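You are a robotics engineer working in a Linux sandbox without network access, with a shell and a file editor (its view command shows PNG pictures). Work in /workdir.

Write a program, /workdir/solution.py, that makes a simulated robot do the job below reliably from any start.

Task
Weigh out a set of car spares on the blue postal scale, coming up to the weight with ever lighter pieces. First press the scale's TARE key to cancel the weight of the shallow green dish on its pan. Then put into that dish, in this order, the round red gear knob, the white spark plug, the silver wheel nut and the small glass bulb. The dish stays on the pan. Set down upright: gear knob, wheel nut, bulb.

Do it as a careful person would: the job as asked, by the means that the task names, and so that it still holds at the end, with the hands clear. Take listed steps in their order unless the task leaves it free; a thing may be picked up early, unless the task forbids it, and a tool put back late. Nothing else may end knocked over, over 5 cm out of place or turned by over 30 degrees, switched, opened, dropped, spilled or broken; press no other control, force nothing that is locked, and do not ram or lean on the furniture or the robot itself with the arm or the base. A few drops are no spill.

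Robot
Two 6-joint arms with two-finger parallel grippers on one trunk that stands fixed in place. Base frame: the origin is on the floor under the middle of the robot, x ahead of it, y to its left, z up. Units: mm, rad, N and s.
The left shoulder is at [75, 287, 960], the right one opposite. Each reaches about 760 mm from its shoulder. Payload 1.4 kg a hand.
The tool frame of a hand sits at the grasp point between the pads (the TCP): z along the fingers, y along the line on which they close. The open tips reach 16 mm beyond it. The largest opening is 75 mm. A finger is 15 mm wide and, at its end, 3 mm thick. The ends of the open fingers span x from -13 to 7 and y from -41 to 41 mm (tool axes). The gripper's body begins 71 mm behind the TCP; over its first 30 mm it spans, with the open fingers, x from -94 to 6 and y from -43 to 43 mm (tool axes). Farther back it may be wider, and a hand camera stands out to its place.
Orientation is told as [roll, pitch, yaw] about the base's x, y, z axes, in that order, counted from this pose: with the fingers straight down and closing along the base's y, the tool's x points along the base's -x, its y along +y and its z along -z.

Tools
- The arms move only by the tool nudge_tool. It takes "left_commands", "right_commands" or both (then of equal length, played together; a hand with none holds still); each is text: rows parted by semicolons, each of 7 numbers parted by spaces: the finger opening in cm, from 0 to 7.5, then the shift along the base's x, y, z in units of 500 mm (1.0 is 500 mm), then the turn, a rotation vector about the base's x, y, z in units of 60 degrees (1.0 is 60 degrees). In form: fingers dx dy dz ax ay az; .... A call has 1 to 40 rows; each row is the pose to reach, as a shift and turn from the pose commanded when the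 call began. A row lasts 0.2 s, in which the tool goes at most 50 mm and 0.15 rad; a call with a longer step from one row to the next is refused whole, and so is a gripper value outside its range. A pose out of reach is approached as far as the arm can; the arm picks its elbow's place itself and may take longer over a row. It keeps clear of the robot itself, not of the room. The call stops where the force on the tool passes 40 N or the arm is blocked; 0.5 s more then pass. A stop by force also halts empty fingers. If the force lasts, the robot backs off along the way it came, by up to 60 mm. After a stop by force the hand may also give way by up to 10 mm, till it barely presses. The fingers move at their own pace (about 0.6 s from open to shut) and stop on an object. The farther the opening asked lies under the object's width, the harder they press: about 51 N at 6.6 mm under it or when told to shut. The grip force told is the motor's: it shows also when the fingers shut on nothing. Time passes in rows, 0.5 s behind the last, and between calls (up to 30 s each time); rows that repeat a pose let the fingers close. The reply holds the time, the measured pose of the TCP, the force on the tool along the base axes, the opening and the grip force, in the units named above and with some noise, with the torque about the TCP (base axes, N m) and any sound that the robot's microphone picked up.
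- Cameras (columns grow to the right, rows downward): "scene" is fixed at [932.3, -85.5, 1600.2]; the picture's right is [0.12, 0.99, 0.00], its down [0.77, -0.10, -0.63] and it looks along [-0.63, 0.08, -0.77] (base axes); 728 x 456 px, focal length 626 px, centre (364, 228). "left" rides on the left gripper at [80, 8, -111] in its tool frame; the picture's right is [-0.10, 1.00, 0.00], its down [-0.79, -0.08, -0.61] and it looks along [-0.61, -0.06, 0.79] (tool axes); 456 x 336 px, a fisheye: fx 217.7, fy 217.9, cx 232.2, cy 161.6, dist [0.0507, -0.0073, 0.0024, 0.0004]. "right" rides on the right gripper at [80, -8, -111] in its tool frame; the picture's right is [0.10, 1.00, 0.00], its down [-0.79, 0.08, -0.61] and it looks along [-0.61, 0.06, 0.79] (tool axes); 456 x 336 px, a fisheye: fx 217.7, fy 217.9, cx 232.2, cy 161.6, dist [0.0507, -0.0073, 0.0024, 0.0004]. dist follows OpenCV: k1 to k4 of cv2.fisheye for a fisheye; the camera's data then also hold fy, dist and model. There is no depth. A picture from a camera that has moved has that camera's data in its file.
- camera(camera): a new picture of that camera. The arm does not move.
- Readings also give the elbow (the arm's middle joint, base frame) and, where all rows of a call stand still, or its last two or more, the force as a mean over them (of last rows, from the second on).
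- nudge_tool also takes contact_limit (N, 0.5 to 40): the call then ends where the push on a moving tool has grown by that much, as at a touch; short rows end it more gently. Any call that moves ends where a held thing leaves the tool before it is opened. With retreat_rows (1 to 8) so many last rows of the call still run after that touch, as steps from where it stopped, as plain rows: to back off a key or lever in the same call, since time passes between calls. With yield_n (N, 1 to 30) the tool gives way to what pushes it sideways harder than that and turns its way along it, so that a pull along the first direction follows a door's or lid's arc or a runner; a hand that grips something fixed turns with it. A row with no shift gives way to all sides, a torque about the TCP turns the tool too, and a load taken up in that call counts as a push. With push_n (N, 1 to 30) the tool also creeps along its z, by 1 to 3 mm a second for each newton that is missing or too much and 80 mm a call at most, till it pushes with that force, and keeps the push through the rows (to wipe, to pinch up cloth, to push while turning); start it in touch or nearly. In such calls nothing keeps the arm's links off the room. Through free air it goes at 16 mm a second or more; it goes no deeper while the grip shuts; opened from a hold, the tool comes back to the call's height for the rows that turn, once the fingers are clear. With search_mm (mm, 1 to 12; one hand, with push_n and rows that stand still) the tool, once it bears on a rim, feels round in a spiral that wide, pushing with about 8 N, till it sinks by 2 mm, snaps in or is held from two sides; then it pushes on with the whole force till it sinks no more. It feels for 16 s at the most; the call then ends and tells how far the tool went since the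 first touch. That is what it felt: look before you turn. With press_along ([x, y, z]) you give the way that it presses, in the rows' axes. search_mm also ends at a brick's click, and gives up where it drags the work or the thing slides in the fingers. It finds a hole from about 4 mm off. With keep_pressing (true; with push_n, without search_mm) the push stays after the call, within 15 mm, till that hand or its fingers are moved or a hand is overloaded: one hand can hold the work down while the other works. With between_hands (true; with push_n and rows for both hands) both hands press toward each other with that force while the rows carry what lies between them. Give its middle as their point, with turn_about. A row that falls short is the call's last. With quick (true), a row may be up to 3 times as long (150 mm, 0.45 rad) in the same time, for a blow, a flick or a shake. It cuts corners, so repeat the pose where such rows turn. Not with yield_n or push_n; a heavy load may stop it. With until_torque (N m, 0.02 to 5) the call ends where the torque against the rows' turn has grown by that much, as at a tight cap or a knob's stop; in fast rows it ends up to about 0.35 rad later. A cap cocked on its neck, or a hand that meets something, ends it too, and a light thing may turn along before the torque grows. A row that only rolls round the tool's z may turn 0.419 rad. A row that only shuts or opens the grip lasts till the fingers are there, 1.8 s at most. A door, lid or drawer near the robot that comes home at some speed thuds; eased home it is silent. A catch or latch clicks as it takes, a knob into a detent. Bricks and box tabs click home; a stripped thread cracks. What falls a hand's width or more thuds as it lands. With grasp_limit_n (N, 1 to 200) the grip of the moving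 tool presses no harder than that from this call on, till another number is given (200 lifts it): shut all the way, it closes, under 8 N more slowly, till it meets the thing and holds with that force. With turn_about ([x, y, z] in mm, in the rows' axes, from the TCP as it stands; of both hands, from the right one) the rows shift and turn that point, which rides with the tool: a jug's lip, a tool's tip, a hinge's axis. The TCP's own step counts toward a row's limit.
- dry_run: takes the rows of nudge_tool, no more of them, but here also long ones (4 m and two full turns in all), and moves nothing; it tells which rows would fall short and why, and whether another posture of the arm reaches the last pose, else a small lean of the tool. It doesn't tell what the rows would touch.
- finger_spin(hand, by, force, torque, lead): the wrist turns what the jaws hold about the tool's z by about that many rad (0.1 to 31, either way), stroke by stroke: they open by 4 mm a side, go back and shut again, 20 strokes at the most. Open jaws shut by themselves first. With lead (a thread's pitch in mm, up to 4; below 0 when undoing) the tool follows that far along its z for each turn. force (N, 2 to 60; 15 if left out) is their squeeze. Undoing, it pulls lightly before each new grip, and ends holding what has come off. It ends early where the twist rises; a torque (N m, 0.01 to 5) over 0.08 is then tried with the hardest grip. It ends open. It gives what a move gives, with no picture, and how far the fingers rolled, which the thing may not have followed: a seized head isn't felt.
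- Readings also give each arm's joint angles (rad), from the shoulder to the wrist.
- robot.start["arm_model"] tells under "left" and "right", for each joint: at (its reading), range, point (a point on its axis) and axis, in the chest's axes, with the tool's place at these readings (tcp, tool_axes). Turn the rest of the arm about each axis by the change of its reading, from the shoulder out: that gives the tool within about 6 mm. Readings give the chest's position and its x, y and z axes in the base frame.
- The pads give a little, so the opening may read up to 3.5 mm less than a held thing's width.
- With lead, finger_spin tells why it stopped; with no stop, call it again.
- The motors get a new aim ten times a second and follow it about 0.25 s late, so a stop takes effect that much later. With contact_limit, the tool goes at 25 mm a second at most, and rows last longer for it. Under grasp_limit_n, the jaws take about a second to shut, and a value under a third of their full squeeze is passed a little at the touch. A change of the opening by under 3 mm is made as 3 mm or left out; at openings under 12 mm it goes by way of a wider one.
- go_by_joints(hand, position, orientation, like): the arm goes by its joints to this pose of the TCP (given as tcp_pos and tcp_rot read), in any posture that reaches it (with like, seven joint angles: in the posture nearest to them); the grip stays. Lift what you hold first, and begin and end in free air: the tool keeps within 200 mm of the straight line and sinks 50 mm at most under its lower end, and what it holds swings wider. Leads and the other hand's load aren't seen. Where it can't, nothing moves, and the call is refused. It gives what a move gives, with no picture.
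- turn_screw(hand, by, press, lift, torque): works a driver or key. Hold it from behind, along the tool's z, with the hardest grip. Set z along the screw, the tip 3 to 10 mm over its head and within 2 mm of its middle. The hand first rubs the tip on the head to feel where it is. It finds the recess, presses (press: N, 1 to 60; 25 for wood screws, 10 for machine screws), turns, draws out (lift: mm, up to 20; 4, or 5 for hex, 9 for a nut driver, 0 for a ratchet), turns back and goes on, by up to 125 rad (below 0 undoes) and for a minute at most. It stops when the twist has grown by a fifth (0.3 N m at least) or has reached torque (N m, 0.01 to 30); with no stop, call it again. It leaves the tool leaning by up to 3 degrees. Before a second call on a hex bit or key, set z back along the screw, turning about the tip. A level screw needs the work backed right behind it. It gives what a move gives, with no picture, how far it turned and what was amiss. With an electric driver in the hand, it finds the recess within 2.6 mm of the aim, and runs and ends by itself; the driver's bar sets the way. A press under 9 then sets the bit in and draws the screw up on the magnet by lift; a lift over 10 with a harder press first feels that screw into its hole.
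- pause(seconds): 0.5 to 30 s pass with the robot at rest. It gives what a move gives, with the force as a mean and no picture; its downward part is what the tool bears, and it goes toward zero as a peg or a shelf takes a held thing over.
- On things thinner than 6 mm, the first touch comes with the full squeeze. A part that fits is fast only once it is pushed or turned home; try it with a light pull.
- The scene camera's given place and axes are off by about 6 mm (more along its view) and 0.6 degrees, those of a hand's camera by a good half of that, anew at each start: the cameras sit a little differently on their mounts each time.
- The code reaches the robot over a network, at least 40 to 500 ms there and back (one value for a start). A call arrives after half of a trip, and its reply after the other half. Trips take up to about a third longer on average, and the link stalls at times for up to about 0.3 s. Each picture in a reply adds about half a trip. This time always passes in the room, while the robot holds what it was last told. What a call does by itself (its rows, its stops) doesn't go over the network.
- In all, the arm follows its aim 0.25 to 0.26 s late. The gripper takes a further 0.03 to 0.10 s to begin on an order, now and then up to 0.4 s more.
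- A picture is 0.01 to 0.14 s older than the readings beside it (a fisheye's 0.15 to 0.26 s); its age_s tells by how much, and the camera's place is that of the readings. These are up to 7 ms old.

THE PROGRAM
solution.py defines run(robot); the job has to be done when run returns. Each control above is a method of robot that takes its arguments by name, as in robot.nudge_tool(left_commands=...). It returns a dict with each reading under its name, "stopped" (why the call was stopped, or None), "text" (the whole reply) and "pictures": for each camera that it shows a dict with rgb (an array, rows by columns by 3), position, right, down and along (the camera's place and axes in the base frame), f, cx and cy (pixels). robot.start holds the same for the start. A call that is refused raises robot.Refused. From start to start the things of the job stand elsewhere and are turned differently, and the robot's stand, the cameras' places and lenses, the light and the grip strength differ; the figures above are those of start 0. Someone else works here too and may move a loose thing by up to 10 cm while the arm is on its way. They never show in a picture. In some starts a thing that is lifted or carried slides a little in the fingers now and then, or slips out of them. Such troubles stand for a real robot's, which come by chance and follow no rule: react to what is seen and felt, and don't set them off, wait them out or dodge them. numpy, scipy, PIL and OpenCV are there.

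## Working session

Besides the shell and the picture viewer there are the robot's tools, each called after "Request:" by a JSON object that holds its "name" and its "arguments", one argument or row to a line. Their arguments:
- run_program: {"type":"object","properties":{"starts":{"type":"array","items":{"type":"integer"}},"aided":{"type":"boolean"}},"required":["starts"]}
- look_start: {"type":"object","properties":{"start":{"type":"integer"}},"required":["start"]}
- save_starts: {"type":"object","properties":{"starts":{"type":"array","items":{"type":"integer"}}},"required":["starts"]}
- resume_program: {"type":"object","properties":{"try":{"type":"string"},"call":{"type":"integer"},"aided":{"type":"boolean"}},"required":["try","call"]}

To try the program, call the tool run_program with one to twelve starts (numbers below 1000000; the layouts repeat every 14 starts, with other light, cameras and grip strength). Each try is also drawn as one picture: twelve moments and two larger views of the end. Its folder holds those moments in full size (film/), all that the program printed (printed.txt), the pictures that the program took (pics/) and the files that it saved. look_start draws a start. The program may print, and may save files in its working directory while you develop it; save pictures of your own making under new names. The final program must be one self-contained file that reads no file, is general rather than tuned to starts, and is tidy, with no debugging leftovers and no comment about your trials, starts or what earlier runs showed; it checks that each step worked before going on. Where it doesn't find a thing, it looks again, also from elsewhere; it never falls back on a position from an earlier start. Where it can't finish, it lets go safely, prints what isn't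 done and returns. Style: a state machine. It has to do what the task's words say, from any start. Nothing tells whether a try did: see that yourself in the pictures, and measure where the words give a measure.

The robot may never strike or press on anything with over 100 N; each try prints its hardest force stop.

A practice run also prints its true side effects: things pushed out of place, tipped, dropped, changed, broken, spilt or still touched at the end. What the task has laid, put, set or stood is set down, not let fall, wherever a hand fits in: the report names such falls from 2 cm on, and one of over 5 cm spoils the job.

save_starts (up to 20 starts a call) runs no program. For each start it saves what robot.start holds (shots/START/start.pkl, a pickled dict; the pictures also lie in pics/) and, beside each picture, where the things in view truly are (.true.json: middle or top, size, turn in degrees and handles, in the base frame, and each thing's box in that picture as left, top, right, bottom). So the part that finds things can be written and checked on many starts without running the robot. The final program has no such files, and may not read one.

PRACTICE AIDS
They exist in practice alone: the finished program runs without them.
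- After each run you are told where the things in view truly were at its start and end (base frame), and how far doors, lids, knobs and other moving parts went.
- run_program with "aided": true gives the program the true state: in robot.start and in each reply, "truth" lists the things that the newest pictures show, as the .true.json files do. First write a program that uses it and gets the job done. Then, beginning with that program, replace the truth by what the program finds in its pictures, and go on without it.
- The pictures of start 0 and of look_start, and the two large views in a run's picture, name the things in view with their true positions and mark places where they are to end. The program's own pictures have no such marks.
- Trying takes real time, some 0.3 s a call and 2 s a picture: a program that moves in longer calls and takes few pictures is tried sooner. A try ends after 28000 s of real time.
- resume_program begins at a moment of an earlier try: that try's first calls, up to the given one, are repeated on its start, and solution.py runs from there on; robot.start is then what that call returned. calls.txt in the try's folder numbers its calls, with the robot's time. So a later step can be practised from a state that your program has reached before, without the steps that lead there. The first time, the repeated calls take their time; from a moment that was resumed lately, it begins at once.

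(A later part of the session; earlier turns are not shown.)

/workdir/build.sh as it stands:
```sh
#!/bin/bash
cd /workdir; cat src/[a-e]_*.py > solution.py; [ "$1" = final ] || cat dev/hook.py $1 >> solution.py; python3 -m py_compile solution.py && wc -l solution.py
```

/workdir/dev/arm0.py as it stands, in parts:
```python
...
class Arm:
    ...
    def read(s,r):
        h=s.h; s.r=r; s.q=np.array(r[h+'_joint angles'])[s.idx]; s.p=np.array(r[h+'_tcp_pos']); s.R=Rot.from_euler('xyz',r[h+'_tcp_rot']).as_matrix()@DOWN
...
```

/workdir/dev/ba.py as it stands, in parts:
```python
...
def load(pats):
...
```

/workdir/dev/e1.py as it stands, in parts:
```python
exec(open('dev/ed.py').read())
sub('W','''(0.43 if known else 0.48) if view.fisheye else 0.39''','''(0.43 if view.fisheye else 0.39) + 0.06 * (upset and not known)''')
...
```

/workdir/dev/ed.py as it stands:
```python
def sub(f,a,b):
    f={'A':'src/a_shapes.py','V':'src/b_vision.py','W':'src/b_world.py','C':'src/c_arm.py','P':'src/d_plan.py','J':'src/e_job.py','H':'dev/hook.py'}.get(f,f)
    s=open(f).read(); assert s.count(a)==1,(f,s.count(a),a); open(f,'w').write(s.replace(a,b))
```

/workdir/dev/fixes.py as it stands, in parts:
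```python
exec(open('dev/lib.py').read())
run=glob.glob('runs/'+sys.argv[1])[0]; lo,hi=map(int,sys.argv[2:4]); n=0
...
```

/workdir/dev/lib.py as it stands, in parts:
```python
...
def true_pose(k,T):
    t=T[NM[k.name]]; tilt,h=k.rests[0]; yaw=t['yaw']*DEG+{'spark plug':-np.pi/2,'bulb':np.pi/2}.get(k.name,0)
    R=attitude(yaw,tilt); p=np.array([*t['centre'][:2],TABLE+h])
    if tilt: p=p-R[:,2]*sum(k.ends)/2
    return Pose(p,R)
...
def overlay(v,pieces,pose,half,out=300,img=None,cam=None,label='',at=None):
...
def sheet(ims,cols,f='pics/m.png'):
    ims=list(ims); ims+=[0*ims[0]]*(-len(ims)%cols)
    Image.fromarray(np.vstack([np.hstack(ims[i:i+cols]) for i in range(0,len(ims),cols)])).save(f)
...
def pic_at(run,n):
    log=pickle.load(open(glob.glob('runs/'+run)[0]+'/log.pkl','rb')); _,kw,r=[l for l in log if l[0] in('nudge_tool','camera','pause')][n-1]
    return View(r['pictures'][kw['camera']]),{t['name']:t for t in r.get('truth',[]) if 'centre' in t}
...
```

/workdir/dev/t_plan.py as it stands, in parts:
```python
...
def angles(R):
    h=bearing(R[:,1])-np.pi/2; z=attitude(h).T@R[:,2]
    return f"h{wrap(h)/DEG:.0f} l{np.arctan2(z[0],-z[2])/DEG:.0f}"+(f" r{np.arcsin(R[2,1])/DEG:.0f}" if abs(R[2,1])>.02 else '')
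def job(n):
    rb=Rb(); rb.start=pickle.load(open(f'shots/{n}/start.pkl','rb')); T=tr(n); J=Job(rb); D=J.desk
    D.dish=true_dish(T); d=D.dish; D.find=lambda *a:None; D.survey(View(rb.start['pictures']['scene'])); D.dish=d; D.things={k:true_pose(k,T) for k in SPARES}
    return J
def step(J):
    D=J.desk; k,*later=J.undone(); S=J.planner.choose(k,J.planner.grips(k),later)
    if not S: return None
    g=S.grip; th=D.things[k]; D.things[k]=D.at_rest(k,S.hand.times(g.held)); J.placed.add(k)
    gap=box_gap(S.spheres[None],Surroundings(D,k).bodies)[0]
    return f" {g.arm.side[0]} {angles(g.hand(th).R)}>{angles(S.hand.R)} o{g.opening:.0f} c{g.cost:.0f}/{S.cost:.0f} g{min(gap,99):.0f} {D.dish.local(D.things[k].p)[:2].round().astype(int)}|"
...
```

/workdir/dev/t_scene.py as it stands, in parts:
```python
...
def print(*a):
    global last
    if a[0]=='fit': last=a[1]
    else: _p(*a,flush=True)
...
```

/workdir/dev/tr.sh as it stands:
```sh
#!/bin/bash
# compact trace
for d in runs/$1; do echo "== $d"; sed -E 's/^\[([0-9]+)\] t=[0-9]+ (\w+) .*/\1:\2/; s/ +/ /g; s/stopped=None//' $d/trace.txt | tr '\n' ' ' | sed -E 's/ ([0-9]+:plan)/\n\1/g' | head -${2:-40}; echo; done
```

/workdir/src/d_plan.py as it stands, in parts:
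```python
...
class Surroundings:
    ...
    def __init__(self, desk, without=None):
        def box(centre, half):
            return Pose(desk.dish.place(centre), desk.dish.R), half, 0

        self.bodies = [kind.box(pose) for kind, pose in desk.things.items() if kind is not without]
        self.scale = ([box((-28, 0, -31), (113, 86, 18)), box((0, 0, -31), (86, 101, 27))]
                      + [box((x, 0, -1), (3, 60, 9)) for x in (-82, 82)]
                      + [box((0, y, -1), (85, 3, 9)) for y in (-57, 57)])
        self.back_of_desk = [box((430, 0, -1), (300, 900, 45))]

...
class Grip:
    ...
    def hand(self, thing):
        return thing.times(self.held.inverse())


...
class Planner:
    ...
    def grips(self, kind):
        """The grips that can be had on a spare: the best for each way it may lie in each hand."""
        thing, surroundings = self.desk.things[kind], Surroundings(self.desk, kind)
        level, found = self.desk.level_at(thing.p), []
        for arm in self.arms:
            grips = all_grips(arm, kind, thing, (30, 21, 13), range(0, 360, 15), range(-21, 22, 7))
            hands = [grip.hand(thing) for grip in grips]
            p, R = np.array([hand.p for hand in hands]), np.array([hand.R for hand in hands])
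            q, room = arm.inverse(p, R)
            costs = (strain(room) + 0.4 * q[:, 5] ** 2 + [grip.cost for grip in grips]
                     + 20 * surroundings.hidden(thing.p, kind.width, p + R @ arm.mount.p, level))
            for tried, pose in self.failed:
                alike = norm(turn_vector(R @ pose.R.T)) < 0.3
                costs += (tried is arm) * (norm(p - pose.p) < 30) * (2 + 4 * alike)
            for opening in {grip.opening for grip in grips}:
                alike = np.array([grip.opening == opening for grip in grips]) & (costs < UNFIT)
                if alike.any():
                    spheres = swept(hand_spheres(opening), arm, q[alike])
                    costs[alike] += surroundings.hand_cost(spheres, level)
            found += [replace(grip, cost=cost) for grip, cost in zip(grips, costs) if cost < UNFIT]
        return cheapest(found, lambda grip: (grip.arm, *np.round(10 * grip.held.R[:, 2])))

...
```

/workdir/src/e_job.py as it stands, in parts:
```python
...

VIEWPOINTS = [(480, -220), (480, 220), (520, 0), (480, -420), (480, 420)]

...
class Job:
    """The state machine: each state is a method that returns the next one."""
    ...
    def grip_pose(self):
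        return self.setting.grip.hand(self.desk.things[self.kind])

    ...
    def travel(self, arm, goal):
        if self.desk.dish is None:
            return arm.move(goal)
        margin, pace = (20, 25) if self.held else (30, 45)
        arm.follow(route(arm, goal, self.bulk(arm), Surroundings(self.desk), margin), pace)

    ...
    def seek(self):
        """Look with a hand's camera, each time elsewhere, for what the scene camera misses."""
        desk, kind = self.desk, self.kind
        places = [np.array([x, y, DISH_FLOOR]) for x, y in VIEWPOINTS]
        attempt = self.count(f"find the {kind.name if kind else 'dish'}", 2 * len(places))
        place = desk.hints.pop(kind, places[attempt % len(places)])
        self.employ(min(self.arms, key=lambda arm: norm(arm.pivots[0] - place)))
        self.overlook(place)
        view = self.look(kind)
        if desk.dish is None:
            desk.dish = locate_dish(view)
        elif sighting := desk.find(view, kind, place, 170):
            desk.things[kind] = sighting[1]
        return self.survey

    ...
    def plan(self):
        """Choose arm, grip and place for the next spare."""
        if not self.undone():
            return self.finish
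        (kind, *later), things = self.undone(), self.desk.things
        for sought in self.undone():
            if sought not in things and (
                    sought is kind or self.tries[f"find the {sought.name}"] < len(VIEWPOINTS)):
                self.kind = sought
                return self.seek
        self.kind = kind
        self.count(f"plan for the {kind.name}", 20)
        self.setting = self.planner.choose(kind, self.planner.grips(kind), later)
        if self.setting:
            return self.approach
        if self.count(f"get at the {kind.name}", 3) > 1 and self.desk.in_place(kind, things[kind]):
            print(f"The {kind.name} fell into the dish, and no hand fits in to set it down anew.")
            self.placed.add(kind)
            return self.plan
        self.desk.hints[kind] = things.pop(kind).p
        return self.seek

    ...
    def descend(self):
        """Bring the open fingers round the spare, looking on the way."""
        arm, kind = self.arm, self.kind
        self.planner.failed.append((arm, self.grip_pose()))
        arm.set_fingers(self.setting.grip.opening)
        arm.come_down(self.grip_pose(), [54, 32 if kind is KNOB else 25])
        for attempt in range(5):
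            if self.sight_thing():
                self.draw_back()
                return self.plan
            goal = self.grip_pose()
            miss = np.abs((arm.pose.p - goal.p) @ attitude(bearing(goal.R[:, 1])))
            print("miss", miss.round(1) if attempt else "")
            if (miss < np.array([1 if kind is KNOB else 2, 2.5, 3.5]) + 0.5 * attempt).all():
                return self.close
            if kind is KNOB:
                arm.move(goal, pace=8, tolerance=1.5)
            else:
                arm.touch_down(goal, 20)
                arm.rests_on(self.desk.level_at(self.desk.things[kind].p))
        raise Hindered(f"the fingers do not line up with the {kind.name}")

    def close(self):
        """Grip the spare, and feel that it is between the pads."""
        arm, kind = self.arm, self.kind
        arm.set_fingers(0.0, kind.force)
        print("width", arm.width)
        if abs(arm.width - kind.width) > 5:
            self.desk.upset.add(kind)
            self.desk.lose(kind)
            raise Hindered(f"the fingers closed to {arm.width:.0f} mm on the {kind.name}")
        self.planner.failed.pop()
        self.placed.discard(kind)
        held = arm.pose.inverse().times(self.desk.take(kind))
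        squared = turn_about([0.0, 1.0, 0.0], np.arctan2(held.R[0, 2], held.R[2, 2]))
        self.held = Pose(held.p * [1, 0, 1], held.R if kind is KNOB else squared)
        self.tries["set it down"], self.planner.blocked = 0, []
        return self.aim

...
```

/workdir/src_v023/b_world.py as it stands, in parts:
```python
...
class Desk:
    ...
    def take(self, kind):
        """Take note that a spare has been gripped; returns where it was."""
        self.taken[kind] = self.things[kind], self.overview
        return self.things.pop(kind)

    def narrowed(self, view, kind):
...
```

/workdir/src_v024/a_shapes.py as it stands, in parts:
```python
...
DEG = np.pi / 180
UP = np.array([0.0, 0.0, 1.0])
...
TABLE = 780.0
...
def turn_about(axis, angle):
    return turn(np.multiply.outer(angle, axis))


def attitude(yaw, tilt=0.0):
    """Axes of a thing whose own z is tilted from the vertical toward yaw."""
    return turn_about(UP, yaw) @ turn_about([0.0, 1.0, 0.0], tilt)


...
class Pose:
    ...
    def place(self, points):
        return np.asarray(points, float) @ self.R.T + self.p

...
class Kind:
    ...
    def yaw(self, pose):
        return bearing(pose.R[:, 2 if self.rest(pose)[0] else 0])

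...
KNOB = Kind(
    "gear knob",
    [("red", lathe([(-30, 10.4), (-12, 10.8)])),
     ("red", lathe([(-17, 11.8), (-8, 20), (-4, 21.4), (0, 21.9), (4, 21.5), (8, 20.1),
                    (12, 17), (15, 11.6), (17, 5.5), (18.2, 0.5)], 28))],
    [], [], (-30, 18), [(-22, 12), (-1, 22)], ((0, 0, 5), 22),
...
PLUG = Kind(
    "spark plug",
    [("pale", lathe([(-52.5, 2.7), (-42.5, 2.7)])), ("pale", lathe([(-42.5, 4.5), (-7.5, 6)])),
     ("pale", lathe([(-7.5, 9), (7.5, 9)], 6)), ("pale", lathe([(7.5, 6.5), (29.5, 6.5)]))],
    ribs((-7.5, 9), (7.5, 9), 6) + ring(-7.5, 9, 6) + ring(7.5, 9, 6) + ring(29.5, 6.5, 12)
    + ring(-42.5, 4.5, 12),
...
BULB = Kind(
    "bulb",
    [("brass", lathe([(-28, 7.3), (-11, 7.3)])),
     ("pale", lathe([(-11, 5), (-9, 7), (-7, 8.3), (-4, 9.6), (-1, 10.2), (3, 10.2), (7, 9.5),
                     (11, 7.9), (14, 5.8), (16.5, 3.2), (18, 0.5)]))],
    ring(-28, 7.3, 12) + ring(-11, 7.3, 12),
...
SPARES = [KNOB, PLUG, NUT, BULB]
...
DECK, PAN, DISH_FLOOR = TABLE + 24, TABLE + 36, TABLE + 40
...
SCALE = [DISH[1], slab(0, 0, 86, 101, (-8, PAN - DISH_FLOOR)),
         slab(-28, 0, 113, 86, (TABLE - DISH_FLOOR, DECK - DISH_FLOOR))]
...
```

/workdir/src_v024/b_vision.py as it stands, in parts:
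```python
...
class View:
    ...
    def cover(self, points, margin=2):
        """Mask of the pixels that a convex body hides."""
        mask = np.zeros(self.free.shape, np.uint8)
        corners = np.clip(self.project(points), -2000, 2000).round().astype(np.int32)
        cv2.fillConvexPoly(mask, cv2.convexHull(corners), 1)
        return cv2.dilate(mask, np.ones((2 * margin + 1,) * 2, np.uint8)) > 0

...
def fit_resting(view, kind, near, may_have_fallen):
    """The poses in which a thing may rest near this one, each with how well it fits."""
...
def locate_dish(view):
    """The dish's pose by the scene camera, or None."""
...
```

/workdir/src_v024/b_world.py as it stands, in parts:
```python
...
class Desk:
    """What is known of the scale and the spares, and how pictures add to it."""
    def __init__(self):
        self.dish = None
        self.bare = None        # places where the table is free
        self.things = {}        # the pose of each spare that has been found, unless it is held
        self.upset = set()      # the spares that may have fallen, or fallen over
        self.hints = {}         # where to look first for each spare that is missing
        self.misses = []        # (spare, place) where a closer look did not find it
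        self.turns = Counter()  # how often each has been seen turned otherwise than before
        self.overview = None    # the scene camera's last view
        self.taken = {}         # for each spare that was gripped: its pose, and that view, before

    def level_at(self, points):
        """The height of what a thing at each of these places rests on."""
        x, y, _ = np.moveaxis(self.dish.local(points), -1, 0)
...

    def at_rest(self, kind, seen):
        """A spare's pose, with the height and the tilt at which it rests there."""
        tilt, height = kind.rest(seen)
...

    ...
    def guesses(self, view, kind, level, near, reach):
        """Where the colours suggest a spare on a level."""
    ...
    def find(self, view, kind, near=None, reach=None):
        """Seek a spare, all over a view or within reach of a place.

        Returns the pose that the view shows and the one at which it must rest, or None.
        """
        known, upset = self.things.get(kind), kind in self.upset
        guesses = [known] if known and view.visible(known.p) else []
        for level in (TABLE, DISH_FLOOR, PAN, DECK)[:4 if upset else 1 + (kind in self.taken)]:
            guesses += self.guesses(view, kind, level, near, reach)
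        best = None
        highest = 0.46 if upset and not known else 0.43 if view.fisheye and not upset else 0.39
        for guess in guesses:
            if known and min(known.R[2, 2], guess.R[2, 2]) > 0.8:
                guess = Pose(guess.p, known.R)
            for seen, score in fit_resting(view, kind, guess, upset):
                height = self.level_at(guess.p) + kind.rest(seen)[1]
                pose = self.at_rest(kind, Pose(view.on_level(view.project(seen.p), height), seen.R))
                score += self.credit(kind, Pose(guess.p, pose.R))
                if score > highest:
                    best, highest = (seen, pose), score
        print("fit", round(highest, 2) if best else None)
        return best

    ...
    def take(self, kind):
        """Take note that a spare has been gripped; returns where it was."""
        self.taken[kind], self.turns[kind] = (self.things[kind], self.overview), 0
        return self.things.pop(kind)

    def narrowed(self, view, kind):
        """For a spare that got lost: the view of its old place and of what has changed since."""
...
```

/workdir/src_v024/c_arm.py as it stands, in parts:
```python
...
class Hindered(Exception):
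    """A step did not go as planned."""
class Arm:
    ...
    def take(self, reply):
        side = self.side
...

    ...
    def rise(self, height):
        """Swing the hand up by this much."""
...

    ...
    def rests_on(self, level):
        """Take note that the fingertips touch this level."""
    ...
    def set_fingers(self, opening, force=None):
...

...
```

View /workdir/pics/m.png

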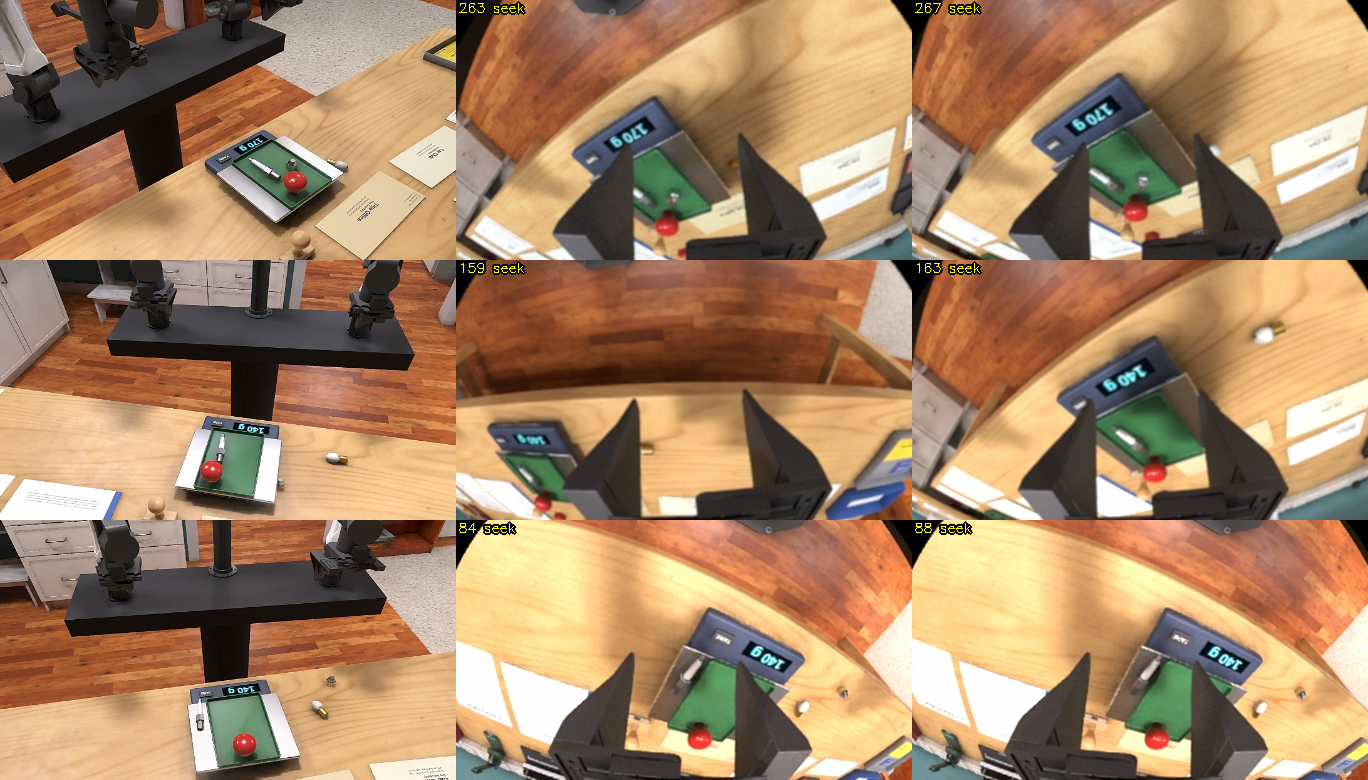

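```bash
cd /workdir && cat > dev/t15.py <<'E'
exec(open('dev/lib.py').read())
run,a,b,kind='027*start10',243,261,BULB
v0,T0=pic_at(run,a); v,T=pic_at(run,b)
D=Desk(); D.taken={k:None for k in SPARES}; D.things={k:D.things.get(k) for k in []}
D.dish=locate_dish(v0); D.overview=v0; D.taken={}; D.things[kind]=D.find(v0,kind)[1]; D.take(kind); D.upset.add(kind)
nv=D.narrowed(v,kind); G=D.guesses(nv,kind,TABLE,None,None)
for g in G: print(g.p,kind.yaw(g)/DEG,[round(float(s),2) for _,s in fit_resting(nv,kind,g,True)],[round(float(s),2) for _,s in fit_resting(v,kind,g,True)])
tp=true_pose(kind,T); print(tp.p,kind.yaw(tp)/DEG)
scale=np.any([v.cover(D.dish.place(p)) for p in SCALE],0)
sheet([overlay(v0,None,tp,40),overlay(v,None,tp,40)]+[overlay(v,None,tp,40,img=m) for m in (nv.maps['metal'],nv.maps['brass']*~scale,nv.maps['pale']*~scale)],5)
E
python3 dev/t15.py
```

```text
fit 0.59
[595.6  82.2 790.5] 4.549472165048595 [0.41] [0.36]
[600.1  79.4 790.5] 102.16128807023424 [0.27] [0.29]
[598.5  85.9 790.5] -82.69565575880772 [0.28] [0.25]
[602.5  81.3 790.5] 170.1729191900254 [0.33] [0.31]
[599.4  84.9 790.5] -141.223369930834 [0.33] [0.3]
[593.7  84.3 790.5] -70.0
```

View /workdir/pics/m.png

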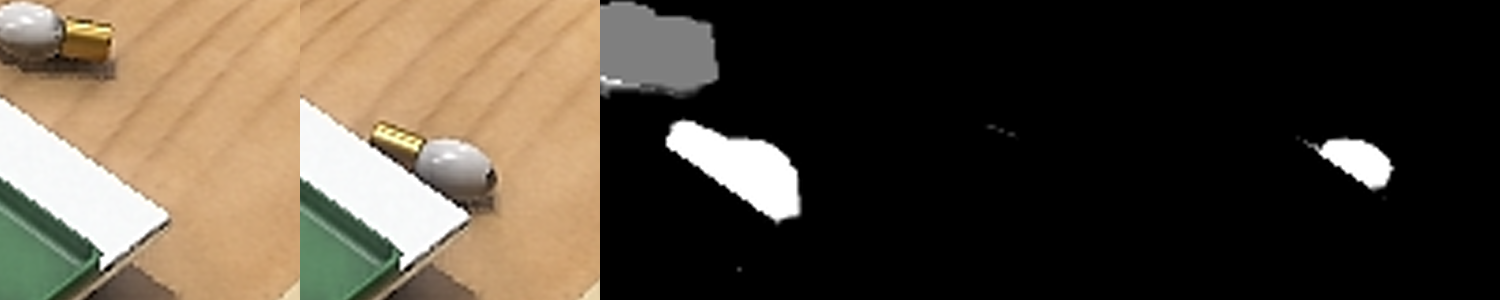

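```bash
cd /workdir && python3 - <<'E'
exec(open('dev/ed.py').read())
sub('W','''        self.turns = Counter()  # how''','''        self.absences = Counter()   # in how many views each has been missed since it was gripped
        self.turns = Counter()  # how''')
sub('W','''        best = None
        highest = 0.46 if upset and not known else 0.43 if view.fisheye and not upset else 0.39
''','''        best, highest = None, 0.43 if view.fisheye and not upset else 0.39
        if upset and not known:
            # The longer it stays lost, the fainter the likenesses that are followed up.
            highest = max(0.46 - 0.01 * self.absences[kind], 0.43 if view.fisheye else 0.36)
            self.absences[kind] += 1
''')
sub('W','''        self.taken[kind], self.turns[kind] = (self.things[kind], self.overview), 0
''','''        self.taken[kind] = self.things[kind], self.overview
        self.turns[kind] = self.absences[kind] = 0
''')
sub('J','''VIEWPOINTS = [(480, -220), (480, 220), (520, 0), (480, -420), (480, 420)]''',
'''VIEWPOINTS = [(480, 220), (480, -220), (520, 0), (480, 420), (480, -420), (620, 180), (620, -180)]''')
sub('J','places[attempt % len(places)])','places[(attempt - 1) % len(places)])')
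sub('J','''sought is kind or self.tries[f"find the {sought.name}"] < len(VIEWPOINTS)):''','''sought is kind or self.tries[f"find the {sought.name}"] < 5):''')
sub('P','''        self.bodies = [kind.box(pose) for kind, pose in desk.things.items() if kind is not without]
''','''        # For a spare that lies beside the dish, a finger may come down on the rim.
        rim = 6 * (without in desk.things and desk.level_at(desk.things[without].p) == PAN)
        self.bodies = [kind.box(pose) for kind, pose in desk.things.items() if kind is not without]
''')
sub('P','''                      + [box((x, 0, -1), (3, 60, 9)) for x in (-82, 82)]
                      + [box((0, y, -1), (85, 3, 9)) for y in (-57, 57)])''','''                      + [box((x, 0, -1), (3, 60 - rim, 9)) for x in (rim - 82, 82 - rim)]
                      + [box((0, y, -1), (85 - rim, 3, 9)) for y in (rim - 57, 57 - rim)])''')
sub('P','(30, 21, 13), range','(30, 21, 13, 7), range')
sub('J','''            goal = self.grip_pose()
            miss =''','''            goal, level = self.grip_pose(), self.desk.level_at(self.desk.things[kind].p)
            leeway = np.array([1 if kind is KNOB else 2, 2.5, 14 if level == PAN else 3.5])
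            miss =''')
sub('J','''(miss < np.array([1 if kind is KNOB else 2, 2.5, 3.5]) + 0.5 * attempt).all():''','''(miss < leeway + 0.5 * attempt).all():''')
sub('J','''                arm.rests_on(self.desk.level_at(self.desk.things[kind].p))''','''                if level != PAN:
                    arm.rests_on(level)''')
sub('J','''        if abs(arm.width - kind.width) > 5:''','''        if not -5 < arm.width - kind.width < 3.5:''')
E
grep -h '^width' runs/02[0-7]*/trace.txt | awk '{print int($2+0.5)}' | sort -n | uniq -c | tr '\n' ' '
cat > dev/t14.py <<'E'
__name__='x'; exec(open('dev/t_plan.py').read())
J=job(1); D=J.desk; step(J)
for p,y in (((-35,-76),0),((-35,-69),0),((20,-72),180),((0,-82),15),((0,-120),0),((0,-114),0),((0,-112),50)):
    D.things[PLUG]=D.at_rest(PLUG,Pose(D.dish.place([*p,0]),D.dish.R@attitude(y*DEG,90*DEG)))
    G=J.planner.grips(PLUG)
    print(f"{p} {y} "+' | '.join(f"{g.arm.side[0]} {angles(g.hand(D.things[PLUG]).R)} o{g.opening:.0f} c{g.cost:.0f}" for g in G[:3]))
E
python3 dev/t14.py
```

```text
      1 0       9 14      39 15       3 17      37 18      12 19      29 20       8 22       4 41       6 42      43 43 (-35, -76) 0 r h3 l8 r7 o29 c25 | r h3 l15 o29 c27 | r h3 l22 o29 c28
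(-35, -69) 0 r h3 l8 r7 o23 c60 | r h3 l15 r7 o23 c62 | r h3 l23 r7 o23 c66
(20, -72) 180 r h3 l22 o23 c45 | r h3 l15 r7 o23 c46 | r h3 l30 o23 c47
(0, -82) 15 r h18 l23 o29 c11 | r h18 l15 o29 c12 | r h18 l30 o29 c13
(0, -120) 0 r h3 l8 r14 o23 c53 | r h3 l15 r7 o23 c56 | r h3 l23 r7 o23 c60
(0, -114) 0 
(0, -112) 50 
```

```bash
cd /workdir && cat > dev/drop2.py <<'E'
# ---- emulated slip of the plug near the edge of the dish
_carry=Job.carry
def carry(self):
    d=self.robot.__dict__
    if self.kind is not PLUG or 'dropped' in d: return _carry(self)
    d['dropped']=1; rng=np.random.default_rng(int(self.robot.start['pictures']['scene']['rgb'].sum())); arm=self.arm; S=self.setting
    arm.rise(20); at=self.desk.dish.place([rng.uniform(-45,15),rng.uniform(-88,-55),50])
    R=turn_about(UP,rng.uniform(-0.3,0.3))@S.hand.R
    self.travel(arm,Pose(at-R@self.held.p,R)); arm.set_fingers(26); arm.set_fingers(0.0); raise Hindered('test drop')
Job.carry=carry
E
./build.sh dev/drop2.py
```

```text
1931 solution.py
```

Request:
{"name": "run_program", "arguments": {
  "starts": [1,2,3,5,6,7,9,10],
  "aided": true
}}

```text
start 1: the program ran to its end; ended at 435 s after 166 calls; force stops 0; side effects: none; picture: runs/028_start1/film.png
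truly, at the start (base frame, mm): postal scale tare key middle [428.0, -89.0, 809.0], slid to -0.0 (shut 0.0, open 3.0); gear knob middle [514.0, -207.0, 804.0], turned -4.0 degrees; coin dish top [539.0, -27.0, 819.0], turned 3.0 degrees; spark plug middle [435.0, -241.0, 789.0], turned 22.0 degrees; wheel nut middle [410.0, 206.0, 793.0], turned 153.0 degrees; tail lamp bulb middle [489.0, 155.0, 790.0], turned 111.0 degrees; postal scale middle [511.0, -29.0, 798.0], turned -87.0 degrees; coin dish middle [539.0, -27.0, 822.0], turned 3.0 degrees; rubber stamp middle [690.0, -128.0, 819.0], turned -87.0 degrees; envelope middle [704.0, 63.0, 782.0], turned -85.0 degrees
truly, at the end (base frame, mm): postal scale tare key middle [428.0, -89.0, 809.0], slid to -0.0 (shut 0.0, open 3.0); gear knob middle [592.0, -26.0, 844.0], turned -4.0 degrees; coin dish top [539.0, -27.0, 819.0], turned 3.0 degrees; spark plug middle [520.0, -52.0, 829.0], turned 104.0 degrees; wheel nut middle [541.0, -8.0, 833.0], turned 133.0 degrees; tail lamp bulb middle [502.0, -15.0, 830.0], turned 44.0 degrees; postal scale middle [511.0, -29.0, 798.0], turned -87.0 degrees; coin dish middle [539.0, -27.0, 822.0], turned 3.0 degrees
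truly, parts that move: postal scale tare key slides from 0 (shut) to 3 (open) mm: -0 at the start, -0 to 3 on the way, -0 at the end; postage meter print key slides from 0 (shut) to 3 (open) mm: -0 at the start, -0 to -0 on the way, -0 at the end; postage meter rate key slides from 0 (shut) to 3 (open) mm: -0 at the start, -0 to -0 on the way, -0 at the end
carry: test drop
descend: the bulb is not where it was
Done.

start 2: the program ran to its end; ended at 403 s after 143 calls; force stops 0; side effects: spark plug was let fall 3 cm into its place; picture: runs/028_start2/film.png
truly, at the start (base frame, mm): postal scale tare key middle [475.0, -63.0, 809.0], slid to -0.0 (shut 0.0, open 3.0); gear knob middle [552.0, -313.0, 804.0], turned 3.0 degrees; coin dish top [587.0, -5.0, 819.0], turned 1.0 degrees; spark plug middle [606.0, -154.0, 789.0], turned -39.0 degrees; wheel nut middle [511.0, 272.0, 793.0], turned -51.0 degrees; tail lamp bulb middle [567.0, 138.0, 790.0], turned 25.0 degrees; postal scale middle [560.0, -6.0, 798.0], turned -89.0 degrees; coin dish middle [587.0, -5.0, 822.0], turned 1.0 degrees
truly, at the end (base frame, mm): postal scale tare key middle [475.0, -63.0, 809.0], slid to -0.0 (shut 0.0, open 3.0); gear knob middle [642.0, 4.0, 844.0], turned 17.0 degrees; coin dish top [589.0, -4.0, 819.0], turned 1.0 degrees; spark plug middle [553.0, -64.0, 837.0], turned -90.0 degrees; wheel nut middle [534.0, 14.0, 833.0], turned -76.0 degrees; tail lamp bulb middle [581.0, -4.0, 830.0], turned 60.0 degrees; postal scale middle [560.0, -6.0, 798.0], turned -89.0 degrees
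truly, parts that move: postal scale tare key slides from 0 (shut) to 3 (open) mm: -0 at the start, -0 to 3 on the way, -0 at the end; postage meter print key slides from 0 (shut) to 3 (open) mm: -0 at the start, -0 to -0 on the way, -0 at the end
carry: test drop
The spark plug fell into the dish, and no hand fits in to set it down anew.
Done.

start 3: the program ran to its end; ended at 441 s after 178 calls; force stops 0; side effects: none; picture: runs/028_start3/film.png
truly, at the start (base frame, mm): postal scale tare key middle [453.0, -86.0, 809.0], slid to -0.0 (shut 0.0, open 3.0); gear knob middle [485.0, -282.0, 804.0], turned -46.0 degrees; coin dish top [562.0, -22.0, 819.0], turned 5.0 degrees; spark plug middle [627.0, -232.0, 789.0], turned 67.0 degrees; wheel nut middle [429.0, 262.0, 793.0], turned -2.0 degrees; tail lamp bulb middle [515.0, 219.0, 790.0], turned -17.0 degrees; postal scale middle [534.0, -24.0, 798.0], turned -85.0 degrees; coin dish middle [562.0, -22.0, 822.0], turned 5.0 degrees
truly, at the end (base frame, mm): postal scale tare key middle [453.0, -86.0, 809.0], slid to -0.0 (shut 0.0, open 3.0); gear knob middle [618.0, -25.0, 844.0], turned -31.0 degrees; coin dish top [562.0, -22.0, 819.0], turned 5.0 degrees; spark plug middle [545.0, -47.0, 829.0], turned 105.0 degrees; wheel nut middle [577.0, -2.0, 833.0], turned -45.0 degrees; tail lamp bulb middle [520.0, -5.0, 830.0], turned -105.0 degrees; postal scale middle [534.0, -24.0, 798.0], turned -85.0 degrees; coin dish middle [562.0, -22.0, 822.0], turned 5.0 degrees
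truly, parts that move: postal scale tare key slides from 0 (shut) to 3 (open) mm: -0 at the start, -0 to 3 on the way, -0 at the end; postage meter print key slides from 0 (shut) to 3 (open) mm: -0 at the start, -0 to -0 on the way, -0 at the end; postage meter rate key slides from 0 (shut) to 3 (open) mm: -0 at the start, -0 to -0 on the way, -0 at the end
descend: the spark plug is not where it was
carry: test drop
Done.

start 5: the program ran to its end; ended at 361 s after 149 calls; force stops 0; side effects: none; picture: runs/028_start5/film.png
truly, at the start (base frame, mm): postal scale tare key middle [492.0, -54.0, 809.0], slid to -0.0 (shut 0.0, open 3.0); gear knob middle [640.0, -182.0, 804.0], turned -45.0 degrees; coin dish top [601.0, 12.0, 819.0], turned 5.0 degrees; spark plug middle [534.0, -292.0, 789.0], turned -154.0 degrees; wheel nut middle [521.0, 242.0, 793.0], turned -18.0 degrees; tail lamp bulb middle [548.0, 168.0, 790.0], turned -127.0 degrees; postal scale middle [573.0, 9.0, 798.0], turned -85.0 degrees; coin dish middle [601.0, 12.0, 822.0], turned 5.0 degrees
truly, at the end (base frame, mm): postal scale tare key middle [492.0, -54.0, 808.0], slid to -0.0 (shut 0.0, open 3.0); gear knob middle [662.0, 5.0, 844.0], turned -29.0 degrees; coin dish top [601.0, 12.0, 819.0], turned 5.0 degrees; spark plug middle [582.0, -14.0, 829.0], turned -89.0 degrees; wheel nut middle [617.0, 29.0, 833.0], turned -29.0 degrees; tail lamp bulb middle [562.0, 29.0, 830.0], turned -119.0 degrees; postal scale middle [573.0, 9.0, 798.0], turned -85.0 degrees
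truly, parts that move: postal scale tare key slides from 0 (shut) to 3 (open) mm: -0 at the start, -0 to 3 on the way, -0 at the end; postage meter print key slides from 0 (shut) to 3 (open) mm: -0 at the start, -0 to -0 on the way, -0 at the end
carry: test drop
Done.

start 6: the program ran to its end; ended at 414 s after 155 calls; force stops 0; side effects: none; picture: runs/028_start6/film.png
truly, at the start (base frame, mm): postal scale tare key middle [402.0, -47.0, 809.0], slid to -0.0 (shut 0.0, open 3.0); gear knob middle [453.0, -233.0, 804.0], turned -2.0 degrees; coin dish top [511.0, 18.0, 819.0], turned 5.0 degrees; spark plug middle [555.0, -200.0, 789.0], turned 170.0 degrees; wheel nut middle [430.0, 162.0, 793.0], turned 72.0 degrees; tail lamp bulb middle [394.0, 325.0, 790.0], turned -15.0 degrees; postal scale middle [484.0, 15.0, 798.0], turned -85.0 degrees; coin dish middle [511.0, 18.0, 822.0], turned 5.0 degrees; rubber stamp middle [665.0, -80.0, 819.0], turned -85.0 degrees; envelope middle [674.0, 111.0, 782.0], turned -83.0 degrees
truly, at the end (base frame, mm): postal scale tare key middle [402.0, -47.0, 809.0], slid to -0.0 (shut 0.0, open 3.0); gear knob middle [473.0, 49.0, 844.0], turned 88.0 degrees; coin dish top [511.0, 18.0, 819.0], turned 5.0 degrees; spark plug middle [539.0, -2.0, 827.0], turned 137.0 degrees; wheel nut middle [466.0, -14.0, 833.0], turned 15.0 degrees; tail lamp bulb middle [547.0, 40.0, 830.0], turned -120.0 degrees; postal scale middle [484.0, 15.0, 798.0], turned -85.0 degrees; coin dish middle [511.0, 18.0, 822.0], turned 5.0 degrees
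truly, parts that move: postal scale tare key slides from 0 (shut) to 3 (open) mm: -0 at the start, -0 to 3 on the way, -0 at the end; postage meter print key slides from 0 (shut) to 3 (open) mm: -0 at the start, -0 to -0 on the way, -0 at the end; postage meter rate key slides from 0 (shut) to 3 (open) mm: -0 at the start, -0 to -0 on the way, -0 at the end
carry: test drop
Done.

start 7: the program ran to its end; ended at 468 s after 167 calls; force stops 0; side effects: none; picture: runs/028_start7/film.png
truly, at the start (base frame, mm): postal scale tare key middle [441.0, -77.0, 809.0], slid to -0.0 (shut 0.0, open 3.0); gear knob middle [412.0, -175.0, 804.0], turned -161.0 degrees; coin dish top [560.0, -33.0, 819.0], turned -6.0 degrees; spark plug middle [474.0, -318.0, 789.0], turned 101.0 degrees; wheel nut middle [540.0, 139.0, 793.0], turned -98.0 degrees; tail lamp bulb middle [511.0, 195.0, 790.0], turned 174.0 degrees; postal scale middle [533.0, -31.0, 798.0], turned -96.0 degrees; coin dish middle [560.0, -33.0, 822.0], turned -6.0 degrees; rubber stamp middle [693.0, -157.0, 819.0], turned -96.0 degrees
truly, at the end (base frame, mm): postal scale tare key middle [441.0, -77.0, 809.0], slid to -0.0 (shut 0.0, open 3.0); gear knob middle [614.0, -38.0, 844.0], turned -161.0 degrees; coin dish top [560.0, -33.0, 819.0], turned -6.0 degrees; spark plug middle [539.0, -56.0, 827.0], turned -23.0 degrees; wheel nut middle [508.0, -11.0, 833.0], turned -61.0 degrees; tail lamp bulb middle [557.0, -8.0, 830.0], turned -91.0 degrees; postal scale middle [533.0, -31.0, 798.0], turned -96.0 degrees; coin dish middle [560.0, -33.0, 822.0], turned -6.0 degrees
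truly, parts that move: postal scale tare key slides from 0 (shut) to 3 (open) mm: -0 at the start, -0 to 3 on the way, -0 at the end; postage meter print key slides from 0 (shut) to 3 (open) mm: -0 at the start, -0 to -0 on the way, -0 at the end
carry: test drop
Done.

start 9: the program ran to its end; ended at 432 s after 167 calls; force stops 0; side effects: none; picture: runs/028_start9/film.png
truly, at the start (base frame, mm): postal scale tare key middle [410.0, -53.0, 809.0], slid to -0.0 (shut 0.0, open 3.0); gear knob middle [382.0, -218.0, 804.0], turned 89.0 degrees; coin dish top [521.0, 8.0, 819.0], turned 3.0 degrees; spark plug middle [536.0, -325.0, 789.0], turned -80.0 degrees; wheel nut middle [407.0, 171.0, 793.0], turned -90.0 degrees; tail lamp bulb middle [419.0, 302.0, 790.0], turned 169.0 degrees; postal scale middle [493.0, 6.0, 798.0], turned -87.0 degrees; coin dish middle [521.0, 8.0, 822.0], turned 3.0 degrees; rubber stamp middle [672.0, -94.0, 819.0], turned -87.0 degrees; envelope middle [686.0, 97.0, 782.0], turned -85.0 degrees
truly, at the end (base frame, mm): postal scale tare key middle [410.0, -53.0, 808.0], slid to -0.0 (shut 0.0, open 3.0); gear knob middle [465.0, 20.0, 844.0], turned 74.0 degrees; coin dish top [521.0, 8.0, 819.0], turned 3.0 degrees; spark plug middle [550.0, -13.0, 827.0], turned -28.0 degrees; wheel nut middle [518.0, 22.0, 833.0], turned -60.0 degrees; tail lamp bulb middle [561.0, 33.0, 830.0], turned 31.0 degrees; postal scale middle [493.0, 6.0, 798.0], turned -87.0 degrees; coin dish middle [521.0, 8.0, 822.0], turned 3.0 degrees
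truly, parts that move: postal scale tare key slides from 0 (shut) to 3 (open) mm: -0 at the start, -0 to 3 on the way, -0 at the end; postage meter print key slides from 0 (shut) to 3 (open) mm: -0 at the start, -0 to -0 on the way, -0 at the end; postage meter rate key slides from 0 (shut) to 3 (open) mm: -0 at the start, -0 to -0 on the way, -0 at the end
carry: test drop
Done.

start 10: the program ran to its end; ended at 430 s after 154 calls; force stops 0; side effects: none; picture: runs/028_start10/film.png
truly, at the start (base frame, mm): postal scale tare key middle [420.0, -87.0, 809.0], slid to -0.0 (shut 0.0, open 3.0); gear knob middle [530.0, -215.0, 804.0], turned -160.0 degrees; coin dish top [537.0, -40.0, 819.0], turned -4.0 degrees; spark plug middle [437.0, -321.0, 789.0], turned 50.0 degrees; wheel nut middle [408.0, 201.0, 793.0], turned -65.0 degrees; tail lamp bulb middle [532.0, 122.0, 790.0], turned 120.0 degrees; postal scale middle [510.0, -38.0, 798.0], turned -94.0 degrees; coin dish middle [537.0, -40.0, 822.0], turned -4.0 degrees; rubber stamp middle [674.0, -160.0, 819.0], turned -94.0 degrees
truly, at the end (base frame, mm): postal scale tare key middle [420.0, -87.0, 809.0], slid to -0.0 (shut 0.0, open 3.0); gear knob middle [590.0, -13.0, 844.0], turned -102.0 degrees; coin dish top [537.0, -40.0, 819.0], turned -4.0 degrees; spark plug middle [512.0, -54.0, 829.0], turned 105.0 degrees; wheel nut middle [408.0, 201.0, 793.0], turned -65.0 degrees; tail lamp bulb middle [532.0, 122.0, 790.0], turned 120.0 degrees; postal scale middle [510.0, -38.0, 798.0], turned -94.0 degrees; coin dish middle [537.0, -40.0, 822.0], turned -4.0 degrees
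truly, parts that move: postal scale tare key slides from 0 (shut) to 3 (open) mm: -0 at the start, -0 to 3 on the way, -0 at the end; postage meter print key slides from 0 (shut) to 3 (open) mm: -0 at the start, -0 to -0 on the way, -0 at the end; postage meter rate key slides from 0 (shut) to 3 (open) mm: -0 at the start, -0 to -0 on the way, -0 at the end
carry: stopped in row 7 (right hand): the held thing left the tool; the commanded pose is now the measured one
carry: test drop
descend: the spark plug is not where it was
descend: the right arm fell short
descend: the right arm fell short
recover: the right arm fell short
recover: the right arm fell short
recover: the right arm fell short
recover: the right arm fell short
recover: the right arm fell short
recover: the right arm fell short
recover: the right arm fell short
recover: the right arm fell short
recover: the right arm fell short
recover: the right arm fell short
recover: the right arm fell short
recover: the right arm fell short
recover: the right arm fell short
recover: the right arm fell short
recover: the right arm fell short
recover: the right arm fell short
recover: the right arm fell short
recover: the right arm fell short
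recover: the right arm fell short
recover: the right arm fell short
recover: the right arm fell short
recover: the right arm fell short
recover: the right arm fell short
recover: the right arm fell short
recover: the right arm fell short
recover: the right arm fell short
Giving up: too many tries to recover
finish: the right arm fell short
Not done: wheel nut, bulb
```

```bash
cd /workdir; dev/tr.sh '028*start10' 75 | tail -5 | cut -c1-900; python3 - <<'E'
import pickle,glob,numpy as np
np.set_printoptions(suppress=True,precision=2,linewidth=200)
log=pickle.load(open(glob.glob('runs/028*start10')[0]+'/log.pkl','rb')); n=0; k=0
for name,kw,r in log:
    if name in('nudge_tool','camera','pause'): n+=1
    if name=='nudge_tool' and 'out of reach' in r['text']:
        k+=1
        if k<5: print(n,[l[:330] for l in r['text'].split('\n') if 'reach' in l],r['right_tcp_pos'],r['right_joint angles'],r['left_tcp_pos'],r['left_joint angles'])
E
```

```text
56:plan  r h-40 l15 o46 [ 448. -335. 789.]>h15 l15 c0/2 at [-15. -12. 9.] 56:approach fit 0.79 58:descend fit 0.77 miss  fit 0.77 miss [0.6 2.3 1. ] 67:close width 14.6 68:aim  r >h15 l14 c0/2 at [-15. -12. 9.] 68:carry carry: test drop 72:recover 73:survey fit 0.82 fit 0.68 fit 0.68 fit 0.53
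75:plan  r h35 l30 o37 [ 577. -194. 789.]>h0 l30 c6/11 at [ 25. -24. 9.] 75:approach fit 0.75 77:descend fit None descend: the spark plug is not where it was 80:recover 81:survey fit 0.82 fit 0.71 fit 0.69 fit 0.53
83:plan  r h35 l15 o46 [ 502. -199. 789.]>h15 l15 c0/2 at [-15. -12. 9.] 83:approach fit 0.82 85:descend fit 0.71 miss  fit 0.76 miss [0.4 2.9 0.9] 95:close width 14.4 96:aim  r >h15 l14 c0/2 at [-15. -12. 9.] 96:carry 98:set_down dish 0.95 dish 0.96 rest [0.7 2.5 2. ] 110:inspect fit 0.8 111:survey fit 0.82 fit 0.7 fit 0.69 fit 0.53
113:plan  r h51 l30 o50 [412. 186. 789.]>h75 l30 c3/7 at [ 35. -30. 9.] 113:approach fit 0.69 115:descend  ['right hand out of reach, approached as far as the arm can: row 5 (row 5: the arm would meet the othe'] descend: the right arm fell short 117:recover 118:survey fit 0.82 fit 0.7 fit 0.68 fit 0.53
120:plan  r h57 l30 o50 [410. 188. 789.]>h75 l30 c12/15 at [ 35. -30. 9.] 120:approach fit 0.72 122:descend fit 0.78 miss   ['right hand out of reach, approached as far as the arm can: row 2 (row 2: the arm would meet the othe'] descend: the right arm fell short 126:recover  ['right hand out of reach, approached as far as the arm can: row 1 (row 1: the arm would meet the othe'] recover: the right arm fell short 127:recover  ['right hand out of reach, approached as far as the arm can: row 1 (row 1: the arm would meet the othe'] recover: the right arm fell short 128:recover  ['right hand out of reach, approached as far as the arm can: row 1 (row 1: the arm would meet the othe'] recover: the right arm fell short 129:recover  ['right hand out of reach, approached as far as the arm can: row 1 (row 1: the arm would meet the othe'] recover: the right arm fell short 130:recover  ['right hand out
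117 ['right hand out of reach, approached as far as the arm can: row 5 (row 5: the arm would meet the other arm; short by 7.0 mm and 0.017 rad)'] [411.4, 213.3, 864.3] [0.958, 1.133, 0.0, 0.641, 0.716, 1.518, -0.017] [234.4, 229.9, 1000.7] [0.309, -0.162, 0.0, 1.892, 1.41, 1.566, 0.305]
126 ['right hand out of reach, approached as far as the arm can: row 2 (row 2: the arm would meet the other arm; short by 12.0 mm and 0.035 rad)'] [409.4, 216.0, 823.5] [0.962, 1.237, 0.0, 0.578, 0.717, 1.506, -0.037] [234.4, 229.9, 1000.7] [0.309, -0.162, 0.0, 1.892, 1.41, 1.566, 0.305]
127 ['right hand out of reach, approached as far as the arm can: row 1 (row 1: the arm would meet the other arm; short by 10.0 mm and 0.017 rad)'] [409.3, 216.1, 823.2] [0.962, 1.237, 0.0, 0.578, 0.717, 1.506, -0.037] [234.4, 229.9, 1000.7] [0.309, -0.162, 0.0, 1.892, 1.41, 1.566, 0.305]
128 ['right hand out of reach, approached as far as the arm can: row 1 (row 1: the arm would meet the other arm; short by 9.0 mm and 0.017 rad)'] [409.3, 216.1, 823.2] [0.962, 1.237, 0.0, 0.578, 0.717, 1.506, -0.037] [234.4, 229.9, 1000.7] [0.309, -0.162, 0.0, 1.892, 1.41, 1.566, 0.305]
```

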